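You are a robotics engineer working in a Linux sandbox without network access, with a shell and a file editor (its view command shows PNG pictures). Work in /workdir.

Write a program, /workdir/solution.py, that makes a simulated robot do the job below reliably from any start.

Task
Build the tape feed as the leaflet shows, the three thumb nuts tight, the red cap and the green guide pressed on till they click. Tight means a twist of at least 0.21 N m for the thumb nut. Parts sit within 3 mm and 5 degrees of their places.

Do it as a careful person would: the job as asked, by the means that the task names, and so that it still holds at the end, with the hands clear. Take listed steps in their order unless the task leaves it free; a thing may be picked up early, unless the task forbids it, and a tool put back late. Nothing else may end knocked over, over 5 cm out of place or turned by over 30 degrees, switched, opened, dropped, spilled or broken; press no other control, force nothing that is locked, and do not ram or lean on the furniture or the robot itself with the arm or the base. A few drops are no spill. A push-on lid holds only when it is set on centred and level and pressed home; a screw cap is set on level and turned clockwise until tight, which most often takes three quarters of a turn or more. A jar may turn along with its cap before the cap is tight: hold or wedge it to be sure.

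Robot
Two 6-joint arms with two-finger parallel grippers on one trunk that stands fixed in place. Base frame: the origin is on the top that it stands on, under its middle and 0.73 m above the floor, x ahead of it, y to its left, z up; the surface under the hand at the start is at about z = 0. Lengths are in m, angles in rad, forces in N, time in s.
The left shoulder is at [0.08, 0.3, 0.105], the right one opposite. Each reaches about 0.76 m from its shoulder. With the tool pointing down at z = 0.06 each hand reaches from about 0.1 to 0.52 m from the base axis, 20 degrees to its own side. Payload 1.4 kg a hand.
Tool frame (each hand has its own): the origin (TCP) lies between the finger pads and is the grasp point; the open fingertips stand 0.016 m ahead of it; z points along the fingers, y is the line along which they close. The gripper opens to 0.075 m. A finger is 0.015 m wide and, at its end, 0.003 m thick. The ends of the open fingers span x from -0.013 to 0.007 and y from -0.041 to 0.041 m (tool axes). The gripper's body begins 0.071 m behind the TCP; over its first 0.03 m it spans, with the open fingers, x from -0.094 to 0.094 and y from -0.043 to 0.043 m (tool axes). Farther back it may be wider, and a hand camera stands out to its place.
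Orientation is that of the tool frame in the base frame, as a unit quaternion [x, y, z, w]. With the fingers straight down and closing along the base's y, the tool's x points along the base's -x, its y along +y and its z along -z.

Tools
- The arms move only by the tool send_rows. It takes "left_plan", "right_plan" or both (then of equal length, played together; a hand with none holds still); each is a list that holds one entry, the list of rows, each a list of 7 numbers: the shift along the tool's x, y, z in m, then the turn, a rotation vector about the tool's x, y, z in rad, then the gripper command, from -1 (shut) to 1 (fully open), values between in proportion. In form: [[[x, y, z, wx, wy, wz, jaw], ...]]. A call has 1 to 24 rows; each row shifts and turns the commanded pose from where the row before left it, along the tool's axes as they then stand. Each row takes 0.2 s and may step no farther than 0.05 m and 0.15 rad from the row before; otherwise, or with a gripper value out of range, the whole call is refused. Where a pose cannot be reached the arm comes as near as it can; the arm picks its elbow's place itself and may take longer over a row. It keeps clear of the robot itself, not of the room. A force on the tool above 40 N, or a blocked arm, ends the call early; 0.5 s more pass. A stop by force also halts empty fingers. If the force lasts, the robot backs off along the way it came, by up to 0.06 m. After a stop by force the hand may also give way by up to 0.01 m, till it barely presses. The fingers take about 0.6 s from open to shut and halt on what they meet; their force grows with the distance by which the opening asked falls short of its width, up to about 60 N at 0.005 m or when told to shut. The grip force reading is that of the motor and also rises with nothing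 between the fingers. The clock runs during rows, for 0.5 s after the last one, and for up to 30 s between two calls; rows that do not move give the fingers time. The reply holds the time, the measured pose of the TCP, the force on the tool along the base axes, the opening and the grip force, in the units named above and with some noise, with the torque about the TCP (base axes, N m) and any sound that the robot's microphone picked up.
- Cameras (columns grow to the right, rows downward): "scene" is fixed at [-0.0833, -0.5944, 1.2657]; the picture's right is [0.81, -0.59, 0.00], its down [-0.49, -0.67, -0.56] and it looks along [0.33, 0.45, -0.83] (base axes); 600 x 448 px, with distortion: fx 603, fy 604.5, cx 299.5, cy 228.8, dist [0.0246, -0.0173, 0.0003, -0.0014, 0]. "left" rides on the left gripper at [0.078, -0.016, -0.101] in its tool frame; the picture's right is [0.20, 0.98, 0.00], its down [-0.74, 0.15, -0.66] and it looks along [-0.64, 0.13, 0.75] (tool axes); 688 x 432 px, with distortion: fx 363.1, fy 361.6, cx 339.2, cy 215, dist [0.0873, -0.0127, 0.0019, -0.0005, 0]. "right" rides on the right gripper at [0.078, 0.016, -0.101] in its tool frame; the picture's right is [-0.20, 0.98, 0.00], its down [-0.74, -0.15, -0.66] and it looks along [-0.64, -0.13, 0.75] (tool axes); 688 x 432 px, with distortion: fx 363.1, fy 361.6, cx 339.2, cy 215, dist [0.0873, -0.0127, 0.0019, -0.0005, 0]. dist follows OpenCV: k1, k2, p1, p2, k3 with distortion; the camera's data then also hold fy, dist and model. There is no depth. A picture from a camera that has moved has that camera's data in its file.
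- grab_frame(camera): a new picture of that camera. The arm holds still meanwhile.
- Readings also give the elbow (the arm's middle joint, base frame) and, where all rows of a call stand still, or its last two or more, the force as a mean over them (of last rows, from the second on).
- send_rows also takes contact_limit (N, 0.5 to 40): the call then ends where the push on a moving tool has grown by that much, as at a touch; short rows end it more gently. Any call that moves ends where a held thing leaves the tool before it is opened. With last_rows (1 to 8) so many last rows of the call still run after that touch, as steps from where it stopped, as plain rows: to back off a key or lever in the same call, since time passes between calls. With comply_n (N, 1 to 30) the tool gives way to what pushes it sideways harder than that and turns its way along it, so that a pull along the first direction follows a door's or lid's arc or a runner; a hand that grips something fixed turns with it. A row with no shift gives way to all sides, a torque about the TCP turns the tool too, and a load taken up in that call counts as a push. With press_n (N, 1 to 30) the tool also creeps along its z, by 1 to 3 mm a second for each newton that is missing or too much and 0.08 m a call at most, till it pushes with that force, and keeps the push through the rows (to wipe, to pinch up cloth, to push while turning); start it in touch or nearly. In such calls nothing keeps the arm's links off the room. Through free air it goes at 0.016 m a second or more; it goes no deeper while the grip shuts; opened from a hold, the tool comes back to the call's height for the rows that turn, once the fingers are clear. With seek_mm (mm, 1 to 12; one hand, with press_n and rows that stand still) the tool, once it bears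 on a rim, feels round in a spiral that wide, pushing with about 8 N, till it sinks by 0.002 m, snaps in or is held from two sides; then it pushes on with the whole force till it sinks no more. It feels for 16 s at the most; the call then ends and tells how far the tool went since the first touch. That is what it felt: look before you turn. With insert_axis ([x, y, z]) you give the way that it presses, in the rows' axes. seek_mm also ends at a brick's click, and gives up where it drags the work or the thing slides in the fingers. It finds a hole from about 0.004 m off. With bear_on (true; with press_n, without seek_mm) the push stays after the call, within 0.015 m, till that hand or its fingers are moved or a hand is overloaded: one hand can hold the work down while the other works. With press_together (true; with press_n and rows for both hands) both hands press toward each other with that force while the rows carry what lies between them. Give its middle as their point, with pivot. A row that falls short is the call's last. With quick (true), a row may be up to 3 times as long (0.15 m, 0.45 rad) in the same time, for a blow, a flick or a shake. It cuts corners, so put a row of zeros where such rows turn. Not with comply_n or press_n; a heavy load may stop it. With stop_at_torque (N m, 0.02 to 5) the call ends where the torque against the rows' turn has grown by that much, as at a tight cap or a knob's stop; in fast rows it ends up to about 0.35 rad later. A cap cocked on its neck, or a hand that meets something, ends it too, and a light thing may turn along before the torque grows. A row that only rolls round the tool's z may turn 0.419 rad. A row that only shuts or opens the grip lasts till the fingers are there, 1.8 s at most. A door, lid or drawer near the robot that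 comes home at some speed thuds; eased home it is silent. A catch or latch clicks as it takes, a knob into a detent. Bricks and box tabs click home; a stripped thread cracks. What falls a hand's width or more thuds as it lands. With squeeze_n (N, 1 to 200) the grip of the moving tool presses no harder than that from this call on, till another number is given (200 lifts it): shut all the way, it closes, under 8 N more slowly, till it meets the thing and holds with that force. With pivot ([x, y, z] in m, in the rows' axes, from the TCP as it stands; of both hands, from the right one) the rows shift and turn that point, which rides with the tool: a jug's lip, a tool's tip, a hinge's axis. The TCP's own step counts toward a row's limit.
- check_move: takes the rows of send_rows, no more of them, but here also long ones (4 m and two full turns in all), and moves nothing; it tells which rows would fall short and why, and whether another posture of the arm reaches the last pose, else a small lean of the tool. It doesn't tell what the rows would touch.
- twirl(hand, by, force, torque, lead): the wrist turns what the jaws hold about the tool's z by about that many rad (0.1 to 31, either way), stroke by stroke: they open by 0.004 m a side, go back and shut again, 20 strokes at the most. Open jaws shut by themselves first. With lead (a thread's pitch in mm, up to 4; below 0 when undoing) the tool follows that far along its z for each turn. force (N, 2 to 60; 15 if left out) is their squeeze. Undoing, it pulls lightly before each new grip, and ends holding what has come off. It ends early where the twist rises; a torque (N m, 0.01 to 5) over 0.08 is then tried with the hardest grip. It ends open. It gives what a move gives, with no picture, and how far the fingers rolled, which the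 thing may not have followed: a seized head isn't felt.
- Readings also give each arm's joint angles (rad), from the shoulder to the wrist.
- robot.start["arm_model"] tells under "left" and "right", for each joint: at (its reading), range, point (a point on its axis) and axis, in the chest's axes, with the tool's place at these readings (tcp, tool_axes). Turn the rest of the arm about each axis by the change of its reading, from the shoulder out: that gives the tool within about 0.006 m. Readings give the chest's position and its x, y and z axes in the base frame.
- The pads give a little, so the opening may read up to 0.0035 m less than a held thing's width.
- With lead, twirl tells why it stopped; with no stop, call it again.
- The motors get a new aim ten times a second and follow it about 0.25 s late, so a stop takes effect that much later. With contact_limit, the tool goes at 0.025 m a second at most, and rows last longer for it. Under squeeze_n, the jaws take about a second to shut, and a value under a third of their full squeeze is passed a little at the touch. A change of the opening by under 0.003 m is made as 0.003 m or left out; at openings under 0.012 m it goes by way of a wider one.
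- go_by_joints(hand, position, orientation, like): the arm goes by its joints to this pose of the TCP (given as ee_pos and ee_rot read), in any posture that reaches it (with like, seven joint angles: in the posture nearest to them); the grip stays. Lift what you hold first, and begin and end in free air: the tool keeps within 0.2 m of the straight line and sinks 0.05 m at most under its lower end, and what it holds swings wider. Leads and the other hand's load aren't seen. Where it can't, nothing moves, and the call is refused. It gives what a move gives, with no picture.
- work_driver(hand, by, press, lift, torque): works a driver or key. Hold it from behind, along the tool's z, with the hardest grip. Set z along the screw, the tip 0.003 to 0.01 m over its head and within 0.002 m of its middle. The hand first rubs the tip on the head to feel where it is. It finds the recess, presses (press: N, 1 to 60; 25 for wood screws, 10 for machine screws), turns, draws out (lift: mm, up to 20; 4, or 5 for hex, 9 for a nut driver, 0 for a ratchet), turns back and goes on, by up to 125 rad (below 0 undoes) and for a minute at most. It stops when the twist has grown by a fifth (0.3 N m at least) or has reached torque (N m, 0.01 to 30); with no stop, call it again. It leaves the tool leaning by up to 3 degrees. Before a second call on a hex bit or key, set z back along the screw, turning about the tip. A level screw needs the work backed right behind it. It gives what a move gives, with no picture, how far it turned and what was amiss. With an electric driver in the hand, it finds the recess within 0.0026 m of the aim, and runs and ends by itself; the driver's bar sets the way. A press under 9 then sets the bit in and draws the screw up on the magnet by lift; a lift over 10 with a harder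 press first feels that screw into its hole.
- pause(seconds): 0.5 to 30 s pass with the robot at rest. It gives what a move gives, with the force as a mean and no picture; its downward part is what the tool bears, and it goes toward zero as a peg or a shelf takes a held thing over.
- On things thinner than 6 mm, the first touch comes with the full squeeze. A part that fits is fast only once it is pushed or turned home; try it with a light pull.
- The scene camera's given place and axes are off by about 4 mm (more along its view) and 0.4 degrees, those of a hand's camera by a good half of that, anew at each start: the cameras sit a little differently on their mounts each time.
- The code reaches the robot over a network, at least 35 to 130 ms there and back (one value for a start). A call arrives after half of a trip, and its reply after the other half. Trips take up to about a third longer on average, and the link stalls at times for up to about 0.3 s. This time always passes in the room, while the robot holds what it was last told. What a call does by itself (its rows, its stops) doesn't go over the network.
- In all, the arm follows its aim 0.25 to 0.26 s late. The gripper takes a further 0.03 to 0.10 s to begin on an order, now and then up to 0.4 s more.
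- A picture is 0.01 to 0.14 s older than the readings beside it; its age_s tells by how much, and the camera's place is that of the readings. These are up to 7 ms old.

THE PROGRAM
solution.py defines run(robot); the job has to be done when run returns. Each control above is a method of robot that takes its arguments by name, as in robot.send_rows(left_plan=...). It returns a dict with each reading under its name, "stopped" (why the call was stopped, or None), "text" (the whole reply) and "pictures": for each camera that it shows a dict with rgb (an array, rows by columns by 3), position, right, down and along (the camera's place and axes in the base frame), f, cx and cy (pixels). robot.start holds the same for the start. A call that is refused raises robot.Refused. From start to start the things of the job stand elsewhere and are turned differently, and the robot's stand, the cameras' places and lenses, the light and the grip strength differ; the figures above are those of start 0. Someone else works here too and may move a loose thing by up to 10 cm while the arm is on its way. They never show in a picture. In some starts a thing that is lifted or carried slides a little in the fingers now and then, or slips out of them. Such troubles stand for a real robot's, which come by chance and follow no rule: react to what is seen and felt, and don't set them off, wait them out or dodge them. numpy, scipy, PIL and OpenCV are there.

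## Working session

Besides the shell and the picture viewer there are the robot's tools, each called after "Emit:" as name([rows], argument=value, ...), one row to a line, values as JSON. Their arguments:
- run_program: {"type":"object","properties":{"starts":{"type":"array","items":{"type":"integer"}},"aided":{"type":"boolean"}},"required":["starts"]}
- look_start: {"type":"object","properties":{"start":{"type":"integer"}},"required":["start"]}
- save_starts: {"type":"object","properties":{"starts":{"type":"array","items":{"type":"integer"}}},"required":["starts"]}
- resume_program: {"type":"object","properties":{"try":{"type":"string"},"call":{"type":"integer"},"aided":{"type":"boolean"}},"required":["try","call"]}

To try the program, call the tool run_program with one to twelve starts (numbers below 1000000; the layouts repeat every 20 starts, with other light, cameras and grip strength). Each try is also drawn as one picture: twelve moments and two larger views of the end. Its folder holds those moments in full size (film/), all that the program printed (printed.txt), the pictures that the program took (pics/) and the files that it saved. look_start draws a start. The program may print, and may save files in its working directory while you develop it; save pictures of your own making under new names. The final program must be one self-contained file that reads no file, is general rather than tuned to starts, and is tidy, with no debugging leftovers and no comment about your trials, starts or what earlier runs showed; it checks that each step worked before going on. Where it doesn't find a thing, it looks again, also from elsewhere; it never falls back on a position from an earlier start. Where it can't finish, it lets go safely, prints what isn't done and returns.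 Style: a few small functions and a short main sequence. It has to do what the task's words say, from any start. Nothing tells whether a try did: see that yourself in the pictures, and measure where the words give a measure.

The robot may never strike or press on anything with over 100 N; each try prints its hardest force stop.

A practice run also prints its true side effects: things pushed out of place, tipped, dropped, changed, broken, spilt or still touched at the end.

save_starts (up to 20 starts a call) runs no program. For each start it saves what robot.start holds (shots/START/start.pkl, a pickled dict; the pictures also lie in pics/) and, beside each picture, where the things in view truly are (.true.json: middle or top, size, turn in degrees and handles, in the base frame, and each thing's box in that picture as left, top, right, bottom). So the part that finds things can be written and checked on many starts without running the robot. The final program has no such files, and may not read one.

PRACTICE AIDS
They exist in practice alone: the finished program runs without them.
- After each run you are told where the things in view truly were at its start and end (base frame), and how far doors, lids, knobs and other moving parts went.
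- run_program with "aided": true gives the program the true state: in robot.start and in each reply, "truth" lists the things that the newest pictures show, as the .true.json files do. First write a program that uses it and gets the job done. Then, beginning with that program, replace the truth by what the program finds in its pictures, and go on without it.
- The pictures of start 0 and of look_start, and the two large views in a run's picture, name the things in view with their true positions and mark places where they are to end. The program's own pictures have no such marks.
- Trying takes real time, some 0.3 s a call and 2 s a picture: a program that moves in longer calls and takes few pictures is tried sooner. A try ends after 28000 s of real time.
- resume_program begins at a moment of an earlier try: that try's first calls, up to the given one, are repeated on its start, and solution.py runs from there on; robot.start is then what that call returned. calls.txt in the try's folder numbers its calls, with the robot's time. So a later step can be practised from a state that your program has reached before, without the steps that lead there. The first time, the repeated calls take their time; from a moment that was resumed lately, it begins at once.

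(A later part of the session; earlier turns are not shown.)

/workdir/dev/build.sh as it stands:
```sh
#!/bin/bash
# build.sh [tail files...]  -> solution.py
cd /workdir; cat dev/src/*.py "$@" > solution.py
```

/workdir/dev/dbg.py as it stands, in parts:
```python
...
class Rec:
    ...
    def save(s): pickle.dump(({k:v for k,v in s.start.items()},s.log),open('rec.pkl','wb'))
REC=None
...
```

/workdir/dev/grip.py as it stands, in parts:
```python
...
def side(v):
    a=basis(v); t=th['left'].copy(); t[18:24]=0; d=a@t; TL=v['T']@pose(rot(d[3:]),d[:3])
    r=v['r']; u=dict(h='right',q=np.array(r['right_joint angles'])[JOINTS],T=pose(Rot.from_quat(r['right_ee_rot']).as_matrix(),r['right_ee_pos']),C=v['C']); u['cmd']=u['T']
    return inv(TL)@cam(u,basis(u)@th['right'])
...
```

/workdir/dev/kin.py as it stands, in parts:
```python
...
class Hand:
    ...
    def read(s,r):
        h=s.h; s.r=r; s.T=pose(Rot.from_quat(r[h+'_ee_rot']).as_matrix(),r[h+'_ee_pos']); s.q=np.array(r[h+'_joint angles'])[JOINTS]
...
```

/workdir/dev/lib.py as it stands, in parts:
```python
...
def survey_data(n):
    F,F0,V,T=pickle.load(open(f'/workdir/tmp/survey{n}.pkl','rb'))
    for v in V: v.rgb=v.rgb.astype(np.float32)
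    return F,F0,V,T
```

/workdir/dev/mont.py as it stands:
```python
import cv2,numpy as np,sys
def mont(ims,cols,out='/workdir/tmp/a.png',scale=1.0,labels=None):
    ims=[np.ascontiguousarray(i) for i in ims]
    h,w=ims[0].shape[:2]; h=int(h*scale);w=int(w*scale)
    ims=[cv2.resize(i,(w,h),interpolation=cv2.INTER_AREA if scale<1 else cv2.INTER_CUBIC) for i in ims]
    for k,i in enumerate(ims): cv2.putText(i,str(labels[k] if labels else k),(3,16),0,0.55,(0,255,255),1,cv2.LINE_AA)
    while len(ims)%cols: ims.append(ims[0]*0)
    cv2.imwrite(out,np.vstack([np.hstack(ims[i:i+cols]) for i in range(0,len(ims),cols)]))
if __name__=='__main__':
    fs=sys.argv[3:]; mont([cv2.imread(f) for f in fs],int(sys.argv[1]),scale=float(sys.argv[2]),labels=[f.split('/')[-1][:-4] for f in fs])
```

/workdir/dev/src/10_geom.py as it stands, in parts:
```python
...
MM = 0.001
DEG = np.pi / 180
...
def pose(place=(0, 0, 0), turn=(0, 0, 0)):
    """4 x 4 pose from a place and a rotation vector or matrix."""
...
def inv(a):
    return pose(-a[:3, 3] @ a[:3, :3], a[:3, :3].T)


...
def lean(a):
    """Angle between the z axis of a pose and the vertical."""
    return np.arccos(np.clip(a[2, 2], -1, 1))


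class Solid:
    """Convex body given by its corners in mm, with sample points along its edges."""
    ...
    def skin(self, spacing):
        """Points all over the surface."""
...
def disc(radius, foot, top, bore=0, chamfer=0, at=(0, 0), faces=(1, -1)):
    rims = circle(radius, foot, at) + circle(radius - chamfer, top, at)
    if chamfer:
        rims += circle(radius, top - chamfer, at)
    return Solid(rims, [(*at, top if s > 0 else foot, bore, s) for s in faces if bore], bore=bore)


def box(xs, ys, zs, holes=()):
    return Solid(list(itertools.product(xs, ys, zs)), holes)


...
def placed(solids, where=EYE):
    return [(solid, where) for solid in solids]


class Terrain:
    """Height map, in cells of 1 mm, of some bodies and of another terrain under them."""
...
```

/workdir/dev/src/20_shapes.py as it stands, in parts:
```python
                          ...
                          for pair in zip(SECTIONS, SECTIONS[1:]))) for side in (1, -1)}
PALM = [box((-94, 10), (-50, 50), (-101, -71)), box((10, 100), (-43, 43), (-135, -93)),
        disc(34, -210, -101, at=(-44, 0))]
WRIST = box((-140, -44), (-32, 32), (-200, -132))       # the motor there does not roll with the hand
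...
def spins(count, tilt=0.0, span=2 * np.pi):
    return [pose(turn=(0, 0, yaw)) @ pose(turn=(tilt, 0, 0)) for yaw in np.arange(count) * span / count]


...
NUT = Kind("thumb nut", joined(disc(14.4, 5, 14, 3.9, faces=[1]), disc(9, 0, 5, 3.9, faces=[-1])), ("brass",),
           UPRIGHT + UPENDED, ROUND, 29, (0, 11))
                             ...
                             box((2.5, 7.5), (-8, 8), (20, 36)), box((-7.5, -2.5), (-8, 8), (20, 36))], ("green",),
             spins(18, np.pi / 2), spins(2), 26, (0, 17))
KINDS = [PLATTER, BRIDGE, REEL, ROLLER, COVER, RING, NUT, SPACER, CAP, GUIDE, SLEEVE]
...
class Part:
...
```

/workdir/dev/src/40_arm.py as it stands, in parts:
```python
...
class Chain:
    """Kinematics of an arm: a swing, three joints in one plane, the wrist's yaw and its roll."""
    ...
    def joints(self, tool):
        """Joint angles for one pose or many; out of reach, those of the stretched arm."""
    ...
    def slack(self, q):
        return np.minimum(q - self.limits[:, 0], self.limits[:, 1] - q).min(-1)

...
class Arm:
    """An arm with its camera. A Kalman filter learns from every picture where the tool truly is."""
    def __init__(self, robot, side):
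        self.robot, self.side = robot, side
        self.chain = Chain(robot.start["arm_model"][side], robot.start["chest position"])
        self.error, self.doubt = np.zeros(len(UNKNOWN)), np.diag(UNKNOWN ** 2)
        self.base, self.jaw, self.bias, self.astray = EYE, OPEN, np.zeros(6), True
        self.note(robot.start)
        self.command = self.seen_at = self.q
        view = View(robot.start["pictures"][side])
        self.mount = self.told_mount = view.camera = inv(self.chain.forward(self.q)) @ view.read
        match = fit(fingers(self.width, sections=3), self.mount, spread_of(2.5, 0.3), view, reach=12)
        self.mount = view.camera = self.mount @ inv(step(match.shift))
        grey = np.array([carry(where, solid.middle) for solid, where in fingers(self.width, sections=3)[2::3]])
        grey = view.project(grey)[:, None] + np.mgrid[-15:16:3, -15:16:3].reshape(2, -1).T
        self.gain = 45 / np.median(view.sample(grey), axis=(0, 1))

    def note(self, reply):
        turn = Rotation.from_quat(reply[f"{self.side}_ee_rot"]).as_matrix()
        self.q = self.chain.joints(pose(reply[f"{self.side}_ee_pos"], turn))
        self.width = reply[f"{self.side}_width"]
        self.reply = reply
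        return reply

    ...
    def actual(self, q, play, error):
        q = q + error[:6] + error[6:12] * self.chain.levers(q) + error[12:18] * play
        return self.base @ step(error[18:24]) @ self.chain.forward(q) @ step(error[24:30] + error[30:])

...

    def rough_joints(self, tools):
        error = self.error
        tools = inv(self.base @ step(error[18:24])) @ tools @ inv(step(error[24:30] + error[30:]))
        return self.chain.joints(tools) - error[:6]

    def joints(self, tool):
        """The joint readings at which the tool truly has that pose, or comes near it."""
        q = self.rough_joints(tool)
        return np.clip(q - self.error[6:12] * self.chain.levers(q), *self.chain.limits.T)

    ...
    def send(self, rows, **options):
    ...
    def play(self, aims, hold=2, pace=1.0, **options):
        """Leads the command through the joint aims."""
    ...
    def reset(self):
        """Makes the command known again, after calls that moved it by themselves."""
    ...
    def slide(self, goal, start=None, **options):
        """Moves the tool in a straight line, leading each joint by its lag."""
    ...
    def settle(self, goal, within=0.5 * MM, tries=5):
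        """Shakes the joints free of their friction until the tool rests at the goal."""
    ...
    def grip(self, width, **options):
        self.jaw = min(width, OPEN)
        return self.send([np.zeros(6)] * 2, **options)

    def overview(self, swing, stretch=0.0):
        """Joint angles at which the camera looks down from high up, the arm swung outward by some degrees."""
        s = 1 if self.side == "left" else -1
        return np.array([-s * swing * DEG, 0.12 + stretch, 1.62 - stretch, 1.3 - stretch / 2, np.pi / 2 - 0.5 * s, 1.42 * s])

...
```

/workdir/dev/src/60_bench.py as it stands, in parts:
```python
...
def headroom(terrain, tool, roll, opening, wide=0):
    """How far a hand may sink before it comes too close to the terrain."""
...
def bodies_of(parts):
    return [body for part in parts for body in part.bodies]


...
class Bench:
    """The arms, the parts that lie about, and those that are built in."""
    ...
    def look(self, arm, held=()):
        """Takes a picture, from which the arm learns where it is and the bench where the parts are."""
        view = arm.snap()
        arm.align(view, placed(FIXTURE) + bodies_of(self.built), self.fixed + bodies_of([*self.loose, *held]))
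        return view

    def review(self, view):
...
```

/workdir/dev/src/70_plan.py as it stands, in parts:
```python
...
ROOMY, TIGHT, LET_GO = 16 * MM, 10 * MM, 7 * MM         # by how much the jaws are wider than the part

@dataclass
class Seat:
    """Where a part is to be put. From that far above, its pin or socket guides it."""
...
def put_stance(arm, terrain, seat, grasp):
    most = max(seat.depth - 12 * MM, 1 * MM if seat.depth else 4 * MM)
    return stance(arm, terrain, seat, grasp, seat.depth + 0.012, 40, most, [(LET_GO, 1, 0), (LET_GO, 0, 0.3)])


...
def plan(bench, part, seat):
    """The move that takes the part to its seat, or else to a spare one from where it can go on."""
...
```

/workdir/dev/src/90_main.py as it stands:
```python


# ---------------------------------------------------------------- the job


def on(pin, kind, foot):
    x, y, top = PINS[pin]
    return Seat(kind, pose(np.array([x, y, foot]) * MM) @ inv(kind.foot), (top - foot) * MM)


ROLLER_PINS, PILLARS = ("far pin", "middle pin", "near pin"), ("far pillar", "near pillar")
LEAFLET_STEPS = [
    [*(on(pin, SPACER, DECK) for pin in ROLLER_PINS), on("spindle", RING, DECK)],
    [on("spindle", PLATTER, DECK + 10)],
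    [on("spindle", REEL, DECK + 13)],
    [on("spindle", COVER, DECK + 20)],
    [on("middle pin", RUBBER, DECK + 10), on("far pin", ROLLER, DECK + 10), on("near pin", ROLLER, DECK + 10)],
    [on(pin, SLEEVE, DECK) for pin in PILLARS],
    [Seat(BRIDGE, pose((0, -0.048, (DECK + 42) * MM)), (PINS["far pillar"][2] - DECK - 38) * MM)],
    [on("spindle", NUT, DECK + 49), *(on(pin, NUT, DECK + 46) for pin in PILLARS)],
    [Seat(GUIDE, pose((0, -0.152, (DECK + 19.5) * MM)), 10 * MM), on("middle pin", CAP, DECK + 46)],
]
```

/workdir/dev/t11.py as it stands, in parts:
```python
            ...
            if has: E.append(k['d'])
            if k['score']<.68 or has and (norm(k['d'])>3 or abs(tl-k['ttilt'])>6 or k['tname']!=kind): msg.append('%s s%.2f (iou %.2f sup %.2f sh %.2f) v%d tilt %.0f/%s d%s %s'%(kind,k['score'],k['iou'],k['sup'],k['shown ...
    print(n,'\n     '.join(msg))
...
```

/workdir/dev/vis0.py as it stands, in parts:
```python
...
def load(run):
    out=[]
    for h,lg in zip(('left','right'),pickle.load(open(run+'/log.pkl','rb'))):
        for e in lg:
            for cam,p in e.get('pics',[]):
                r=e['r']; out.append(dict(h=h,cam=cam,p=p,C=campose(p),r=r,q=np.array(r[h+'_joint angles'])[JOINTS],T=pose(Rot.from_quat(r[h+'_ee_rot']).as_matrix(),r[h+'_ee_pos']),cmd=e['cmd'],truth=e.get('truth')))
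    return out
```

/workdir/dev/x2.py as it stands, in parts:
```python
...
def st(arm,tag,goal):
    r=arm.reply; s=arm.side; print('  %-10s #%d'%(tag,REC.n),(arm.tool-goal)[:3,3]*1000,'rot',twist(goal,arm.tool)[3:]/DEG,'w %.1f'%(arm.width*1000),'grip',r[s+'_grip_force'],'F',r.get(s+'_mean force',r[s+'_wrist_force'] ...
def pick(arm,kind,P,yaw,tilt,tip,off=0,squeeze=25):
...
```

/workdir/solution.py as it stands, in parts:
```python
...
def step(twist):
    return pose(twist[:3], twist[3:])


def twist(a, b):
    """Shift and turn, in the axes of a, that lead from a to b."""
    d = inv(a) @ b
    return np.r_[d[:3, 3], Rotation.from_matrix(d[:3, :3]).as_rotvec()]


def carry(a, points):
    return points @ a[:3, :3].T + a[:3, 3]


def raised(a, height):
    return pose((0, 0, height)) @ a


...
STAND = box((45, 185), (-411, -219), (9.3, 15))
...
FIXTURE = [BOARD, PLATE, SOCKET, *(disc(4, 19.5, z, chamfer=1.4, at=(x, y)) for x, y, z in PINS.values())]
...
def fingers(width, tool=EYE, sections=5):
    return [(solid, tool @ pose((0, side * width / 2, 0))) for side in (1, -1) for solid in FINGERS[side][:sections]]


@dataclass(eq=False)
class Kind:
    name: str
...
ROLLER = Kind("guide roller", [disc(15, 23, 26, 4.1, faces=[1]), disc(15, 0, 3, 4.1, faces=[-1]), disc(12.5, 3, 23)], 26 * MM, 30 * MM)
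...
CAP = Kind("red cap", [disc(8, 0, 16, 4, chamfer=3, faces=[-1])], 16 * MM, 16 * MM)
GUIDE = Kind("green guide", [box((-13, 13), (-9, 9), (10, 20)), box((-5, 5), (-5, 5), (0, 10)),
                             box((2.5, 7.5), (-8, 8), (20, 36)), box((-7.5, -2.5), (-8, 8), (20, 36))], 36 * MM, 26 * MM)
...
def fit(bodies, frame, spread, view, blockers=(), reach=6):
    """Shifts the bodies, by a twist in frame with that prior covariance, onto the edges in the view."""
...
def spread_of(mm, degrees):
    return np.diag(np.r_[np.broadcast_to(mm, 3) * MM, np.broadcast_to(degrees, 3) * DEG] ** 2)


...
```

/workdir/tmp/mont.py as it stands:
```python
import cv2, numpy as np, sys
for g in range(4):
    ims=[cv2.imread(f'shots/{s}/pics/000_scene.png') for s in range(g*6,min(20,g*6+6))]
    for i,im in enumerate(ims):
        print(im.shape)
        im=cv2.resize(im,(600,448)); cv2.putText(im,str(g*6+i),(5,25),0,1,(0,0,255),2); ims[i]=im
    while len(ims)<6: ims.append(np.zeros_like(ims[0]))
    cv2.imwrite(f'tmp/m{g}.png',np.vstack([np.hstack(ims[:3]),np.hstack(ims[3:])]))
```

```bash
cd /workdir/dev; cat > t14.py <<'E'
from lib import *
K={k.name:k for k in KINDS+[RUBBER]}
def mk(n):
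    F,F0,V,T=survey_data(n); b=Bench.__new__(Bench); b.arms=list(dict.fromkeys(v.arm for v in V)); b.built=[]
    b.loose=[Part(K[k],P,s) for k,P,s in pickle.load(open(f'../tmp/loose{n}.pkl','rb'))]
    if n==34: [p for p in b.loose if p.kind is ROLLER][1].kind=RUBBER
    b.fixed=placed([LEAFLET])+placed(FEET,inv(F)); b.ground=Terrain(placed(FIXTURE+STAND)+b.fixed)
    for a in b.arms: a.q=a.overview(60)
    return b
def desc(m):
    def st(P,s):
        T=P@s.grasp; h=np.arctan2(-T[1,0],-T[0,0]); return 'yaw%4.0f lean%3.0f lift%4.1f op%3.0f sl%.2f'%(h/DEG,np.arccos(-T[2,2])/DEG,s.lift*1000,s.opening*1000,m.arm.chain.slack(m.arm.rough_joints(T)))
    return '%-13s %5.1f %s %s | %s %s'%(m.part.kind.name,m.cost,m.arm.side[0],st(m.part.pose,m.pick),st(m.seat.pose,m.put),'' if m.seat.depth else 'SPARE %s %.0f'%((m.seat.pose[:2,3]*1000).round(),lean(m.seat.pose)/DEG))
if __name__=='__main__':
  verbose=len(sys.argv)==2
  for n in map(int,sys.argv[1:]):
    b=mk(n); t0=time.time(); cnt=0
    for st in LEAFLET_STEPS:
        for seat in st:
            for k in range(4):
                ps=[p for p in b.loose if p.kind is seat.kind]
                if not ps: print(n,'no',seat.kind.name); break
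                t1=time.time(); ms=[plan(b,p,seat) for p in ps]; m=min([m for m in ms if m],key=lambda m:m.cost,default=None)
                if not m: print(n,'NO PLAN',seat.kind.name,[((p.place*1000).round(),round(lean(p.pose)/DEG)) for p in ps]); b.loose.remove(ps[0]); b.built.append(Part(seat.kind,seat.pose)); break
                cnt+=1
                if verbose or m.cost>3.5: print(n,desc(m),'%.1fs'%(time.time()-t1),flush=True)
                m.part.pose=m.seat.pose; m.arm.q=m.arm.rough_joints(m.seat.pose@m.put.grasp)
                if m.seat is seat: b.loose.remove(m.part); b.built.append(m.part); break
    print(n,'moves',cnt,'%.0fs'%(time.time()-t0))
E
python3 t14.py 20
```

```text
20 spacer          0.3 l yaw  90 lean  0 lift 0.0 op 34 sl0.34 | yaw -15 lean  0 lift 0.0 op 25 sl0.42  1.3s
20 spacer          0.2 l yaw  45 lean  0 lift 0.0 op 34 sl0.33 | yaw -60 lean  0 lift 0.0 op 25 sl0.42  0.8s
20 spacer          0.6 r yaw -30 lean 12 lift 0.6 op 34 sl0.36 | yaw  45 lean 12 lift 0.6 op 25 sl0.45  0.4s
20 brake ring      0.1 l yaw -75 lean  0 lift 0.0 op 54 sl0.34 | yaw -60 lean  0 lift 0.0 op 45 sl0.50  0.3s
20 platter         0.1 l yaw -60 lean  0 lift 0.0 op 32 sl0.55 | yaw -60 lean  0 lift 0.0 op 23 sl0.45  0.2s
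20 reel            0.2 l yaw -30 lean  1 lift 0.4 op 40 sl0.41 | yaw -60 lean  0 lift 0.0 op 31 sl0.45  0.4s
20 cover           0.2 l yaw -91 lean  0 lift 0.0 op 42 sl0.30 | yaw -60 lean  0 lift 0.0 op 33 sl0.37  0.3s
20 rubber roller   0.6 r yaw -15 lean 23 lift 0.0 op 46 sl0.82 | yaw  45 lean 23 lift 0.0 op 37 sl0.68  0.4s
20 guide roller    0.2 l yaw-165 lean  0 lift 0.0 op 46 sl0.32 | yaw-105 lean  0 lift 0.0 op 37 sl0.37  0.6s
20 guide roller    3.5 r yaw -70 lean 35 lift 0.2 op 46 sl0.26 | yaw  75 lean 57 lift 0.0 op 37 sl0.87  0.3s
20 sleeve          1.2 r yaw  30 lean 35 lift 0.0 op 32 sl1.11 | yaw  30 lean 34 lift 0.0 op 23 sl0.59  0.6s
20 sleeve          2.5 r yaw  -0 lean 44 lift 2.4 op 32 sl0.34 | yaw -60 lean 46 lift 0.0 op 23 sl0.51  0.3s
20 bridge          1.0 r yaw  90 lean 23 lift 0.0 op 60 sl0.58 | yaw  90 lean 23 lift 0.0 op 51 sl0.52  0.2s
20 thumb nut       0.2 l yaw-134 lean  0 lift 0.0 op 45 sl0.27 | yaw-105 lean  0 lift 0.0 op 36 sl0.31  0.6s
20 thumb nut       0.5 l yaw -75 lean  0 lift 0.0 op 45 sl0.19 | yaw-120 lean  0 lift 0.0 op 36 sl0.32  0.4s
20 thumb nut       0.8 l yaw-120 lean  0 lift 0.0 op 45 sl0.16 | yaw-150 lean  0 lift 0.0 op 36 sl0.23  0.2s
20 green guide    29.4 r yaw  -1 lean 10 lift 0.0 op 42 sl0.32 | yaw  90 lean  9 lift 0.0 op 33 sl0.34 SPARE [-150. -140.] 90 1.5s
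20 green guide    29.1 l yaw -90 lean 21 lift 0.3 op 42 sl0.90 | yaw-150 lean 21 lift 0.3 op 33 sl0.40 SPARE [-130. -260.] 90 2.3s
20 green guide    29.0 l yaw-150 lean 21 lift 0.3 op 42 sl0.40 | yaw-150 lean 21 lift 0.3 op 33 sl0.40 SPARE [-130. -260.] 90 2.6s
20 green guide    29.0 l yaw-150 lean 21 lift 0.3 op 42 sl0.40 | yaw-150 lean 21 lift 0.3 op 33 sl0.40 SPARE [-130. -260.] 90 2.6s
20 red cap         0.7 r yaw  90 lean 12 lift 0.0 op 32 sl0.58 | yaw -60 lean 11 lift 0.0 op 23 sl0.16  0.3s
20 moves 21 17s
```

```bash
cd /workdir/dev; python3 - <<'E'
p='src/20_shapes.py'; s=open(p).read()
s=s.replace('''PALM = [box((-94, 10), (-50, 50), (-101, -71)), box((10, 100), (-43, 43), (-135, -93)),
        disc(34, -210, -101, at=(-44, 0))]''','''PALM = [box((-94, 10), (-50, 50), (-101, -71)), disc(34, -210, -101, at=(-44, 0)),
        Solid([(x, y, z) for x, z in ((-10, -101), (-10, -150), (87, -92), (101, -108), (75, -140)) for y in (-35, 35)])]''')
s=s.replace("spins(2), 26, (0, 17))","spins(2), 26, (0, 19))")
open(p,'w').write(s)
p='src/70_plan.py'; s=open(p).read()
s=s.replace("most = max(seat.depth - 12 * MM, 1 * MM if seat.depth else 4 * MM)","most = max(seat.depth - 12 * MM, 0 if seat.kind is NUT else 3 * MM)")
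open(p,'w').write(s)
E
export OMP_NUM_THREADS=1 OPENBLAS_NUM_THREADS=1; python3 t14.py $(seq 20 29) > ../tmp/o1 & python3 t14.py $(seq 30 39) > ../tmp/o2; wait; cat ../tmp/o1 ../tmp/o2 | sed 's/  */ /g'
```

```text
20 guide roller 3.5 r yaw -70 lean 35 lift 0.2 op 46 sl0.26 | yaw 90 lean 57 lift 0.0 op 37 sl0.78 0.3s
20 green guide 7.2 r yaw -1 lean 10 lift 0.0 op 42 sl0.32 | yaw 130 lean 10 lift 0.0 op 33 sl0.55 SPARE [-130. -200.] 90 0.9s
20 moves 19 9s
21 moves 19 11s
22 green guide 10.1 r yaw 111 lean 20 lift 3.5 op 42 sl0.12 | yaw 170 lean 2 lift 0.0 op 33 sl0.39 SPARE [-150. 20.] 90 0.7s
22 moves 19 10s
23 no thumb nut
23 moves 17 11s
24 green guide 7.7 r yaw 7 lean 27 lift 0.9 op 42 sl0.92 | yaw 130 lean 21 lift 0.3 op 33 sl0.41 SPARE [ -50. -220.] 90 0.9s
24 moves 20 10s
25 guide roller 6.9 r yaw -5 lean 10 lift 0.0 op 46 sl0.52 | yaw -0 lean 9 lift 0.0 op 37 sl0.42 SPARE [ 10. -220.] 90 4.7s
25 green guide 7.1 r yaw 23 lean 21 lift 0.4 op 42 sl0.40 | yaw 130 lean 21 lift 0.3 op 33 sl0.48 SPARE [ -50. -220.] 90 1.0s
25 moves 20 20s
26 green guide 7.1 r yaw 48 lean 21 lift 0.3 op 42 sl0.74 | yaw 130 lean 21 lift 0.3 op 33 sl0.29 SPARE [ -50. -280.] 90 1.0s
26 moves 19 13s
27 green guide 8.3 r yaw -23 lean 2 lift 0.0 op 42 sl0.20 | yaw 130 lean 2 lift 0.0 op 33 sl0.47 SPARE [ -50. -280.] 90 0.9s
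27 moves 19 10s
28 green guide 7.2 r yaw -30 lean 21 lift 0.0 op 42 sl0.20 | yaw 150 lean 21 lift 0.0 op 33 sl0.59 SPARE [ -50. -220.] 90 1.4s
28 moves 19 14s
29 green guide 7.8 r yaw -22 lean 2 lift 0.0 op 42 sl0.40 | yaw 150 lean 2 lift 0.0 op 33 sl0.30 SPARE [ -50. -220.] 90 1.2s
29 moves 20 19s
30 thumb nut 4.4 l yaw 90 lean 2 lift 0.0 op 45 sl0.27 | yaw -90 lean 46 lift 0.0 op 36 sl0.38 SPARE [-130. -80.] 0 0.6s
30 moves 20 14s
31 green guide 9.1 r yaw 67 lean 2 lift 2.5 op 36 sl0.57 | yaw 130 lean 2 lift 0.0 op 33 sl0.63 SPARE [-130. -200.] 90 1.1s
31 moves 20 11s
32 moves 18 10s
33 moves 18 8s
34 green guide 7.9 r yaw 47 lean 5 lift 3.4 op 42 sl0.63 | yaw 150 lean 21 lift 0.0 op 33 sl0.54 SPARE [ -50. -220.] 90 1.0s
34 red cap 9.1 r yaw -89 lean 32 lift 1.4 op 32 sl0.37 | yaw 90 lean 13 lift 0.0 op 23 sl0.33 SPARE [-110. -220.] 90 5.9s
34 moves 20 15s
35 moves 18 11s
36 moves 18 12s
37 green guide 8.9 r yaw -51 lean 21 lift 3.3 op 36 sl0.16 | yaw 170 lean 21 lift 0.0 op 33 sl0.42 SPARE [-150. 20.] 90 1.0s
37 moves 19 11s
38 green guide 7.1 r yaw 13 lean 21 lift 0.4 op 42 sl0.49 | yaw 110 lean 21 lift 0.3 op 33 sl0.63 SPARE [ -10. -320.] 90 1.1s
38 NO PLAN red cap [(array([ 239., -265., 8.]), 90)]
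38 moves 18 13s
39 green guide 7.5 r yaw -32 lean 10 lift 0.0 op 42 sl0.21 | yaw 170 lean 10 lift 0.0 op 33 sl0.34 SPARE [-150. -20.] 90 1.0s
39 moves 21 14s
```

```bash
cd /workdir/dev; cat > src/80_skills.py <<'E'


# ---------------------------------------------------------------- handling


class Setback(Exception):
    """A step did not work; it is planned anew from what is seen."""


def travel(bench, arm, goal):
    """Takes a hand to a pose, on the shortest of several paths that clears everything."""
    if bench.working is not arm:
        park(bench, bench.working)
        bench.working = arm
    if arm.astray:
        arm.reset()
    terrain, start, end = bench.terrain(), arm.tool, arm.joints(goal)

    def risk(aims):
        total = 0
        for a, b in zip([arm.q, *aims], aims):
            count = int(np.abs(b - a).max() / 0.06) + 1
            for q in np.linspace(b, a, count, endpoint=False):
                tool = arm.actual(q, 0, arm.error)
                room = min([headroom(terrain, tool, q[5], max(arm.jaw, arm.width), 6)]
                           + [terrain.headroom(carry(part.pose, part.kind.skin[::3]), 8) for part in arm.held(tool)])
                total += (1 + 2000 * max(0.012 - room, 0)) * np.abs(b - a).max() / count
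        return total

    paths = []
    for level in (0.1, 0.13, 0.17):
        up, over = (arm.joints(raised(tool, max(level - tool[2, 3], 0))) for tool in (start, goal))
        drawn_in = [np.r_[q[0], arm.overview(0)[1:4], q[4:]] for q in (up, over)]
        paths += [[up, up, over, over, end], [up, *drawn_in, over, over, end]]
    arm.play(min(paths, key=risk))


def park(bench, arm):
    arm.jaw = 0
    travel(bench, arm, arm.actual(arm.overview(70), 0, arm.error))


def fetch(bench, move):
    """Picks the part up, if it still lies as planned."""
    arm, part, pick = move.arm, move.part, move.pick
    arm.jaw = pick.opening
    for again in range(3):
        planned = part.pose
        travel(bench, arm, raised(planned @ pick.grasp, 0.045))
        bench.review(bench.look(arm))
        off = twist(planned, part.pose)
        if part not in bench.loose or part.kind is not move.seat.kind or norm(off[:3]) > 0.012 or norm(off[3:]) > 12 * DEG:
            raise Setback("does not lie as expected")
        if norm(off[:3]) < 4 * MM:
            break
    goal = part.pose @ pick.grasp
    lift = -headroom(bench.terrain(), goal, arm.q[5], pick.opening)
    if lift > 5 * MM:
        raise Setback("has no room round it")
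    goal = raised(goal, max(lift, 0))
    arm.settle(raised(goal, 0.03), 1.2 * MM)
    arm.slide(goal, raised(goal, 0.03), pace=0.4)
    pad = part.pose @ pick.grasp @ PAD
    slip = twist(pad, arm.tool @ PAD) * (1, 0, 1, 0, 1, 0)
    arm.grip(0, squeeze_n=SQUEEZE)
    bench.loose.remove(part)
    arm.kind, arm.hold = part.kind, PAD @ inv(pad @ step(slip)) @ part.pose
    if holding(arm):
        arm.slide(raised(arm.tool, 0.03), pace=0.5)
    if not holding(arm):
        let_go(arm, 0.045)
        raise Setback("was not gripped")


SQUEEZE = 30


def holding(arm):
    return abs(arm.width - arm.kind.width * MM + MM) < 3 * MM


def let_go(arm, rise):
    arm.grip(max(arm.width, arm.kind.width * MM) + LET_GO)
    arm.kind, arm.bias = None, np.zeros(6)
    arm.slide(raised(arm.tool, rise), pace=0.5)


def spot_in_hand(arm, view):
    """The pose in which the view shows the held part between the fingers."""
    frame = view.tool @ PAD

    def fitted(start, spread):
        part = Part(arm.kind, frame @ step(np.array(start)) @ inv(PAD) @ arm.hold)
        match = fit(part.bodies, frame, spread, view)
        return match.support, match.shift, inv(view.tool) @ frame @ step(match.shift) @ inv(frame) @ part.pose

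    support, shift, hold = fitted(np.zeros(6), spread_of((1, 0.3, 0.8), (1, 3, 1)))
    arm.seen = support, shift
    return hold


def line_up(bench, arm, seat, grasp):
    """Brings the held part just over its pin; returns the tool's pose at which it would be seated."""
    turn = grasp @ arm.hold
    turn = max(seat.kind.alike, key=lambda like: np.trace(like.T @ turn))
    goal = seat.pose @ turn @ inv(arm.hold)
    travel(bench, arm, raised(goal, seat.depth + 0.022))
    for gap in (0.006, 0.003):
        if not holding(arm):
            let_go(arm, 0.01)
            raise Setback("has slipped out")
        goal = seat.pose @ turn @ inv(spot_in_hand(arm, bench.look(arm, arm.held(arm.tool))))
        arm.settle(raised(goal, seat.depth + gap), gap / 6)
    return goal


def lower(arm, goal, high, low):
    """Lowers the held part slowly; tells whether it got there."""
    arm.slide(raised(goal, low), raised(goal, high), pace=0.1 if high - low < 0.015 else 0.3)
    return (arm.tool - goal)[2, 3] < low + 3 * MM


def push(arm, force, rows=2, **options):
    return arm.send([np.zeros(6)] * rows, press_n=force, insert_axis=(-arm.tool[2, :3]).tolist(), **options)


def install(bench, move):
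    arm, seat = move.arm, move.seat
    goal = line_up(bench, arm, seat, move.put.grasp)
    entered = max(seat.depth - 8 * MM, move.put.lift)
    if seat.kind is NUT:
        lower(arm, goal, seat.depth + 0.003, seat.depth - 0.003)
        arm.twirl()
    else:
        if not lower(arm, goal, seat.depth + 0.003, entered):
            push(arm, 6, seek_mm=4)
            goal = raised(arm.tool, (goal - arm.tool)[2, 3])
        if seat.kind in (GUIDE, CAP):
            push(arm, 28, rows=10)
        else:
            lower(arm, goal, entered, move.put.lift)
    let_go(arm, seat.depth + 0.03 - move.put.lift)
    part = Part(seat.kind, seat.pose)
    view = bench.look(arm, [part])
    match = fit(part.bodies, seat.pose, spread_of((1.5, 1.5, 4), 1), view, placed(FIXTURE) + bodies_of(bench.built))
    bench.checked = match
    bench.built.append(part)


def set_aside(bench, move):
    arm, seat = move.arm, move.seat
    goal = raised(seat.pose @ move.put.grasp, move.put.lift)
    travel(bench, arm, raised(goal, 0.03))
    bench.look(arm, arm.held(arm.tool))
    arm.settle(raised(goal, 0.02), 2 * MM)
    lower(arm, goal, 0.02, 0)
    let_go(arm, 0.045)
    bench.loose.append(Part(seat.kind, seat.pose, 0.6))
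E
cat >> src/90_main.py <<'E'


def fill(bench, seats):
    """Fills the seats of one step of the leaflet."""
    seats = list(seats)
    for _ in range(8 * len(seats)):
        if not seats:
            break
        seat = next((seat for seat in seats if any(part.kind is seat.kind for part in bench.loose)), seats[0])
        moves = [plan(bench, part, seat) for part in bench.loose if part.kind is seat.kind]
        move = min(filter(None, moves), key=lambda move: move.cost, default=None)
        if not move:
            print("no way", seat.kind.name)
            return False
        try:
            fetch(bench, move)
            if move.seat is seat:
                install(bench, move)
                seats.remove(seat)
            else:
                set_aside(bench, move)
        except Setback as setback:
            print(f"The {seat.kind.name} {setback}.")
    return not seats


def run(robot):
    bench = Bench(robot)
    for seats in LEAFLET_STEPS:
        if not fill(bench, seats):
            break
    park(bench, bench.working)
E
python3 - <<'E'
p='src/70_plan.py'; s=open(p).read()
s=s.replace("@dataclass\nclass Seat","@dataclass(eq=False)\nclass Seat")
open(p,'w').write(s)
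p='src/40_arm.py'; s=open(p).read()
s=s.replace('''        self.note(robot.start)
''','''        self.kind = self.hold = None        # of the held part, and its pose in the tool's frame
        self.note(robot.start)
''')
s=s.replace('''    def rough_joints(''','''    def held(self, tool):
        return [Part(self.kind, tool @ self.hold)] if self.kind else []

    def rough_joints(''')
s=s.replace('''    def overview(''','''    def twirl(self):
        self.note(self.robot.twirl(hand=self.side, by=31, force=15, torque=0.3, lead=1.25))
        self.command, self.astray = self.q, True

    def overview(''')
open(p,'w').write(s)
E
cat > trace.py <<'E'

# ---- tracing (development only)
import io
class _P(pickle.Pickler):
    def persistent_id(s,o):
        if isinstance(o,Kind): return ('k',o.name)
        if isinstance(o,Rec): return ('r',)
        if isinstance(o,Terrain): return ('t',)
        if o is LEAFLET: return ('l',)
class _U(pickle.Unpickler):
    def find_class(s,m,n): return globals()[n] if n in('Bench','Arm','Chain','Part','Solid','Match','Seat') else super().find_class(m,n)
    def persistent_load(s,p): return {k.name:k for k in KINDS+[RUBBER]}[p[1]] if p[0]=='k' else REC if p[0]=='r' else LEAFLET if p[0]=='l' else None
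def _plain(b): return dict(arms=[{**a.__dict__,'chain':a.chain.__dict__,'reply':None} for a in b.arms],working=b.arms.index(b.working),feet=b.fixed[-1][1],loose=[(p.kind,p.pose,p.score) for p in b.loose],built=[(p.kind,p.pose) for p in b.built])
def _unplain(d):
    b=Bench.__new__(Bench); b.arms=[]
    for x in d['arms']:
        a=Arm.__new__(Arm); a.__dict__.update(x); a.chain=Chain.__new__(Chain); a.chain.__dict__.update(x['chain']); b.arms.append(a)
    b.working=b.arms[d['working']]; b.loose=[Part(*x) for x in d['loose']]; b.built=[Part(*x) for x in d['built']]
    b.fixed=placed([LEAFLET])+placed(FEET,d['feet']); b.ground=Terrain(placed(FIXTURE+STAND)+b.fixed); return b
def dumps(o): f=io.BytesIO(); _P(f).dump(o); return f.getvalue()
def loads(b): return _U(io.BytesIO(b)).load()
STATES={}; VIEWS=[]; LOG=[]; N0=0
def say(*a): LOG.append(' '.join(map(str,a)))
def mm(v): return np.round(np.array(v)*1000,1)
def wrap(owner,name,before=None,after=None):
    f=globals()[name] if owner is None else getattr(owner,name)
    def g(*a,**k):
        if before: before(*a,**k)
        r=f(*a,**k)
        if after: after(r,*a,**k)
        return r
    globals().__setitem__(name,g) if owner is None else setattr(owner,name,g)
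def _desc(m):
    def st(P,s):
        T=P@s.grasp; h=np.arctan2(-T[1,0],-T[0,0]); return 'at %s yaw %.0f lean %.0f lift %.1f op %.0f sl %.2f'%(mm(P[:2,3]).round(),h/DEG,np.arccos(-T[2,2])/DEG,s.lift*1000,s.opening*1000,m.arm.chain.slack(m.arm.rough_joints(T)))
    return '%s cost %.1f %s %s | %s %s'%(m.part.kind.name,m.cost,m.arm.side,st(m.part.pose,m.pick),st(m.seat.pose,m.put),'' if m.seat.depth else 'SPARE')
def _fetch(b,m): STATES[REC.n]=dumps(_plain(b)); say('#%d t%.0f'%(REC.n,m.arm.reply['t']),_desc(m)); m.was=m.part.pose
wrap(None,'fetch',_fetch,lambda r,b,m: say('  gripped: moved',mm(twist(m.was,m.part.pose)[:3]),'score %.2f'%m.part.score,'w %.1f'%(m.arm.width*1000),'hold-nominal',mm(twist(inv(m.pick.grasp),m.arm.hold)[:3])))
def _look(v,b,arm,held=()):
    VIEWS.append(dumps(dict(n=REC.n,side=arm.side,tool=v.tool,camera=v.camera,read=v.read,width=v.width,posture=v.posture,gain=arm.gain,loose=[(p.kind,p.pose) for p in b.loose],built=[(p.kind,p.pose) for p in b.built],held=[(p.kind,p.pose) for p in held])))
wrap(Bench,'look',None,_look)
wrap(Arm,'align',None,lambda m,arm,v,*a: say('  #%d align'%REC.n,mm(m.shift),'sup %.2f len %.0f'%(m.support,m.length)))
wrap(None,'spot_in_hand',None,lambda h,arm,v: (say('     in hand',mm(arm.seen[1][:3]),np.round(arm.seen[1][3:]/DEG,1),'sup %.2f'%arm.seen[0]),VIEWS.append(dumps({**loads(VIEWS.pop()),'held':[(arm.kind,v.tool@h)]}))))
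wrap(Arm,'settle',lambda arm,*a:setattr(arm,'n0',REC.n),lambda r,arm,g,*a: say('     settle x%d'%(REC.n-arm.n0),mm((arm.tool-g)[:3,3]),'bias',mm(arm.bias)))
wrap(None,'lower',None,lambda r,arm,g,hi,lo: say('  #%d lower to %.1f'%(REC.n,lo*1000),r,mm((arm.tool-raised(g,lo))[:3,3]),'F',arm.reply.get(arm.side+'_mean force',arm.reply[arm.side+'_wrist_force']),'w %.1f'%(arm.width*1000)))
wrap(None,'push',lambda arm,*a,**k:setattr(arm,'t0',arm.tool),lambda r,arm,*a,**k: say('  #%d push'%REC.n,a,k,mm((arm.tool-arm.t0)[:3,3]),'F',arm.reply[arm.side+'_wrist_force']))
wrap(Arm,'twirl',lambda arm,*a,**k:setattr(arm,'t0',arm.tool),lambda r,arm,*a,**k: say('  #%d twirl'%REC.n,mm((arm.tool-arm.t0)[:3,3]),'t',arm.reply['t']))
wrap(None,'install',None,lambda r,b,m: say('  seated',mm(b.checked.shift[:3]),np.round(b.checked.shift[3:]/DEG,1),'sup %.2f'%b.checked.support))
_print=print
def print(*a,**k):
    say(*a)
    if not str(a[0]).startswith('   #'): _print(*a,**k)
_run=run
def run(robot):
    global REC; REC=robot=Rec(robot); t0=time.process_time()
    try:
        if RESUME:
            st=pickle.load(open(RESUME[0]+'/states.pkl','rb')); REC.n=RESUME[1]; b=_unplain(loads(st[RESUME[1]]))
            for a in b.arms: a.note(robot.start) if a.side+'_ee_pos' in robot.start else setattr(a,'reply',robot.start)
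            resumed(b)
        else: _run(robot)
    finally:
        robot.save(); pickle.dump(STATES,open('states.pkl','wb')); pickle.dump(VIEWS,open('views.pkl','wb')); say('cpu %.0f'%(time.process_time()-t0)); open('log.txt','w').write('\n'.join(LOG)+'\n')
def resumed(b):
    for seats in LEAFLET_STEPS:
        todo=[s for s in seats if not any(p.kind is s.kind and norm(p.place-s.pose[:3,3])<.006 for p in b.built)]
        if not fill(b,todo): break
    park(b,b.working)
RESUME=None
E
cd ..; dev/build.sh dev/dbg.py dev/trace.py; python3 -c "exec(open('solution.py').read())"
```

```text
(no output)
```

Emit:
run_program(starts=[0])

```text
start 0: the program ran to its end; ended at 867 s after 375 calls; force stops 0; side effects: none; picture: runs/013_start0/film.png
truly, at the start (base frame, m): brake ring middle [0.475, 0.297, 0.014], turned -73.0 degrees; reel platter middle [0.32, 0.415, 0.019], turned -90.0 degrees; small tape reel middle [0.362, 0.579, 0.019], turned -178.0 degrees; reel cover middle [0.465, 0.415, 0.024], turned -90.0 degrees; brass spacer middle [0.446, -0.04, 0.014], turned 127.0 degrees; guide roller middle [0.481, -0.354, 0.014], turned -169.0 degrees; brass spacer middle [0.488, 0.249, 0.014], turned -165.0 degrees; brass spacer middle [0.435, 0.115, 0.014], turned 95.0 degrees; guide roller middle [0.252, -0.081, 0.022], turned -139.0 degrees; pillar sleeve middle [0.224, -0.153, 0.007], turned -90.0 degrees; pillar sleeve middle [0.473, -0.116, 0.034], turned -153.0 degrees; roller bridge middle [0.42, -0.17, 0.029], turned -90.0 degrees; thumb nut middle [0.445, 0.055, 0.016], turned 163.0 degrees; thumb nut middle [0.496, 0.103, 0.016], turned 152.0 degrees; thumb nut middle [0.484, 0.515, 0.016], turned -12.0 degrees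; oil cap middle [0.325, -0.286, 0.017], turned 46.0 degrees
truly, at the end (base frame, m): reel platter middle [0.335, 0.253, 0.041], turned -119.0 degrees; small tape reel middle [0.334, 0.254, 0.044], turned 129.0 degrees; reel cover middle [0.335, 0.254, 0.056], turned -138.0 degrees; rubber roller middle [0.324, 0.098, 0.044], turned 109.0 degrees; guide roller middle [0.346, 0.132, 0.045], turned -151.0 degrees; pillar sleeve middle [0.327, 0.052, 0.029], turned -140.0 degrees; pillar sleeve middle [0.342, 0.179, 0.04], turned -111.0 degrees; roller bridge middle [0.335, 0.098, 0.062], turned -90.0 degrees; thumb nut middle [0.44, 0.278, 0.024], turned 106.0 degrees; thumb nut middle [0.496, 0.103, 0.016], turned 152.0 degrees; thumb nut middle [0.335, 0.167, 0.08], turned 89.0 degrees; oil cap middle [0.325, -0.286, 0.017], turned 46.0 degrees; tape guide middle [0.38, -0.309, 0.018], turned 179.0 degrees
The thumb nut does not lie as expected.
no way thumb nut
```

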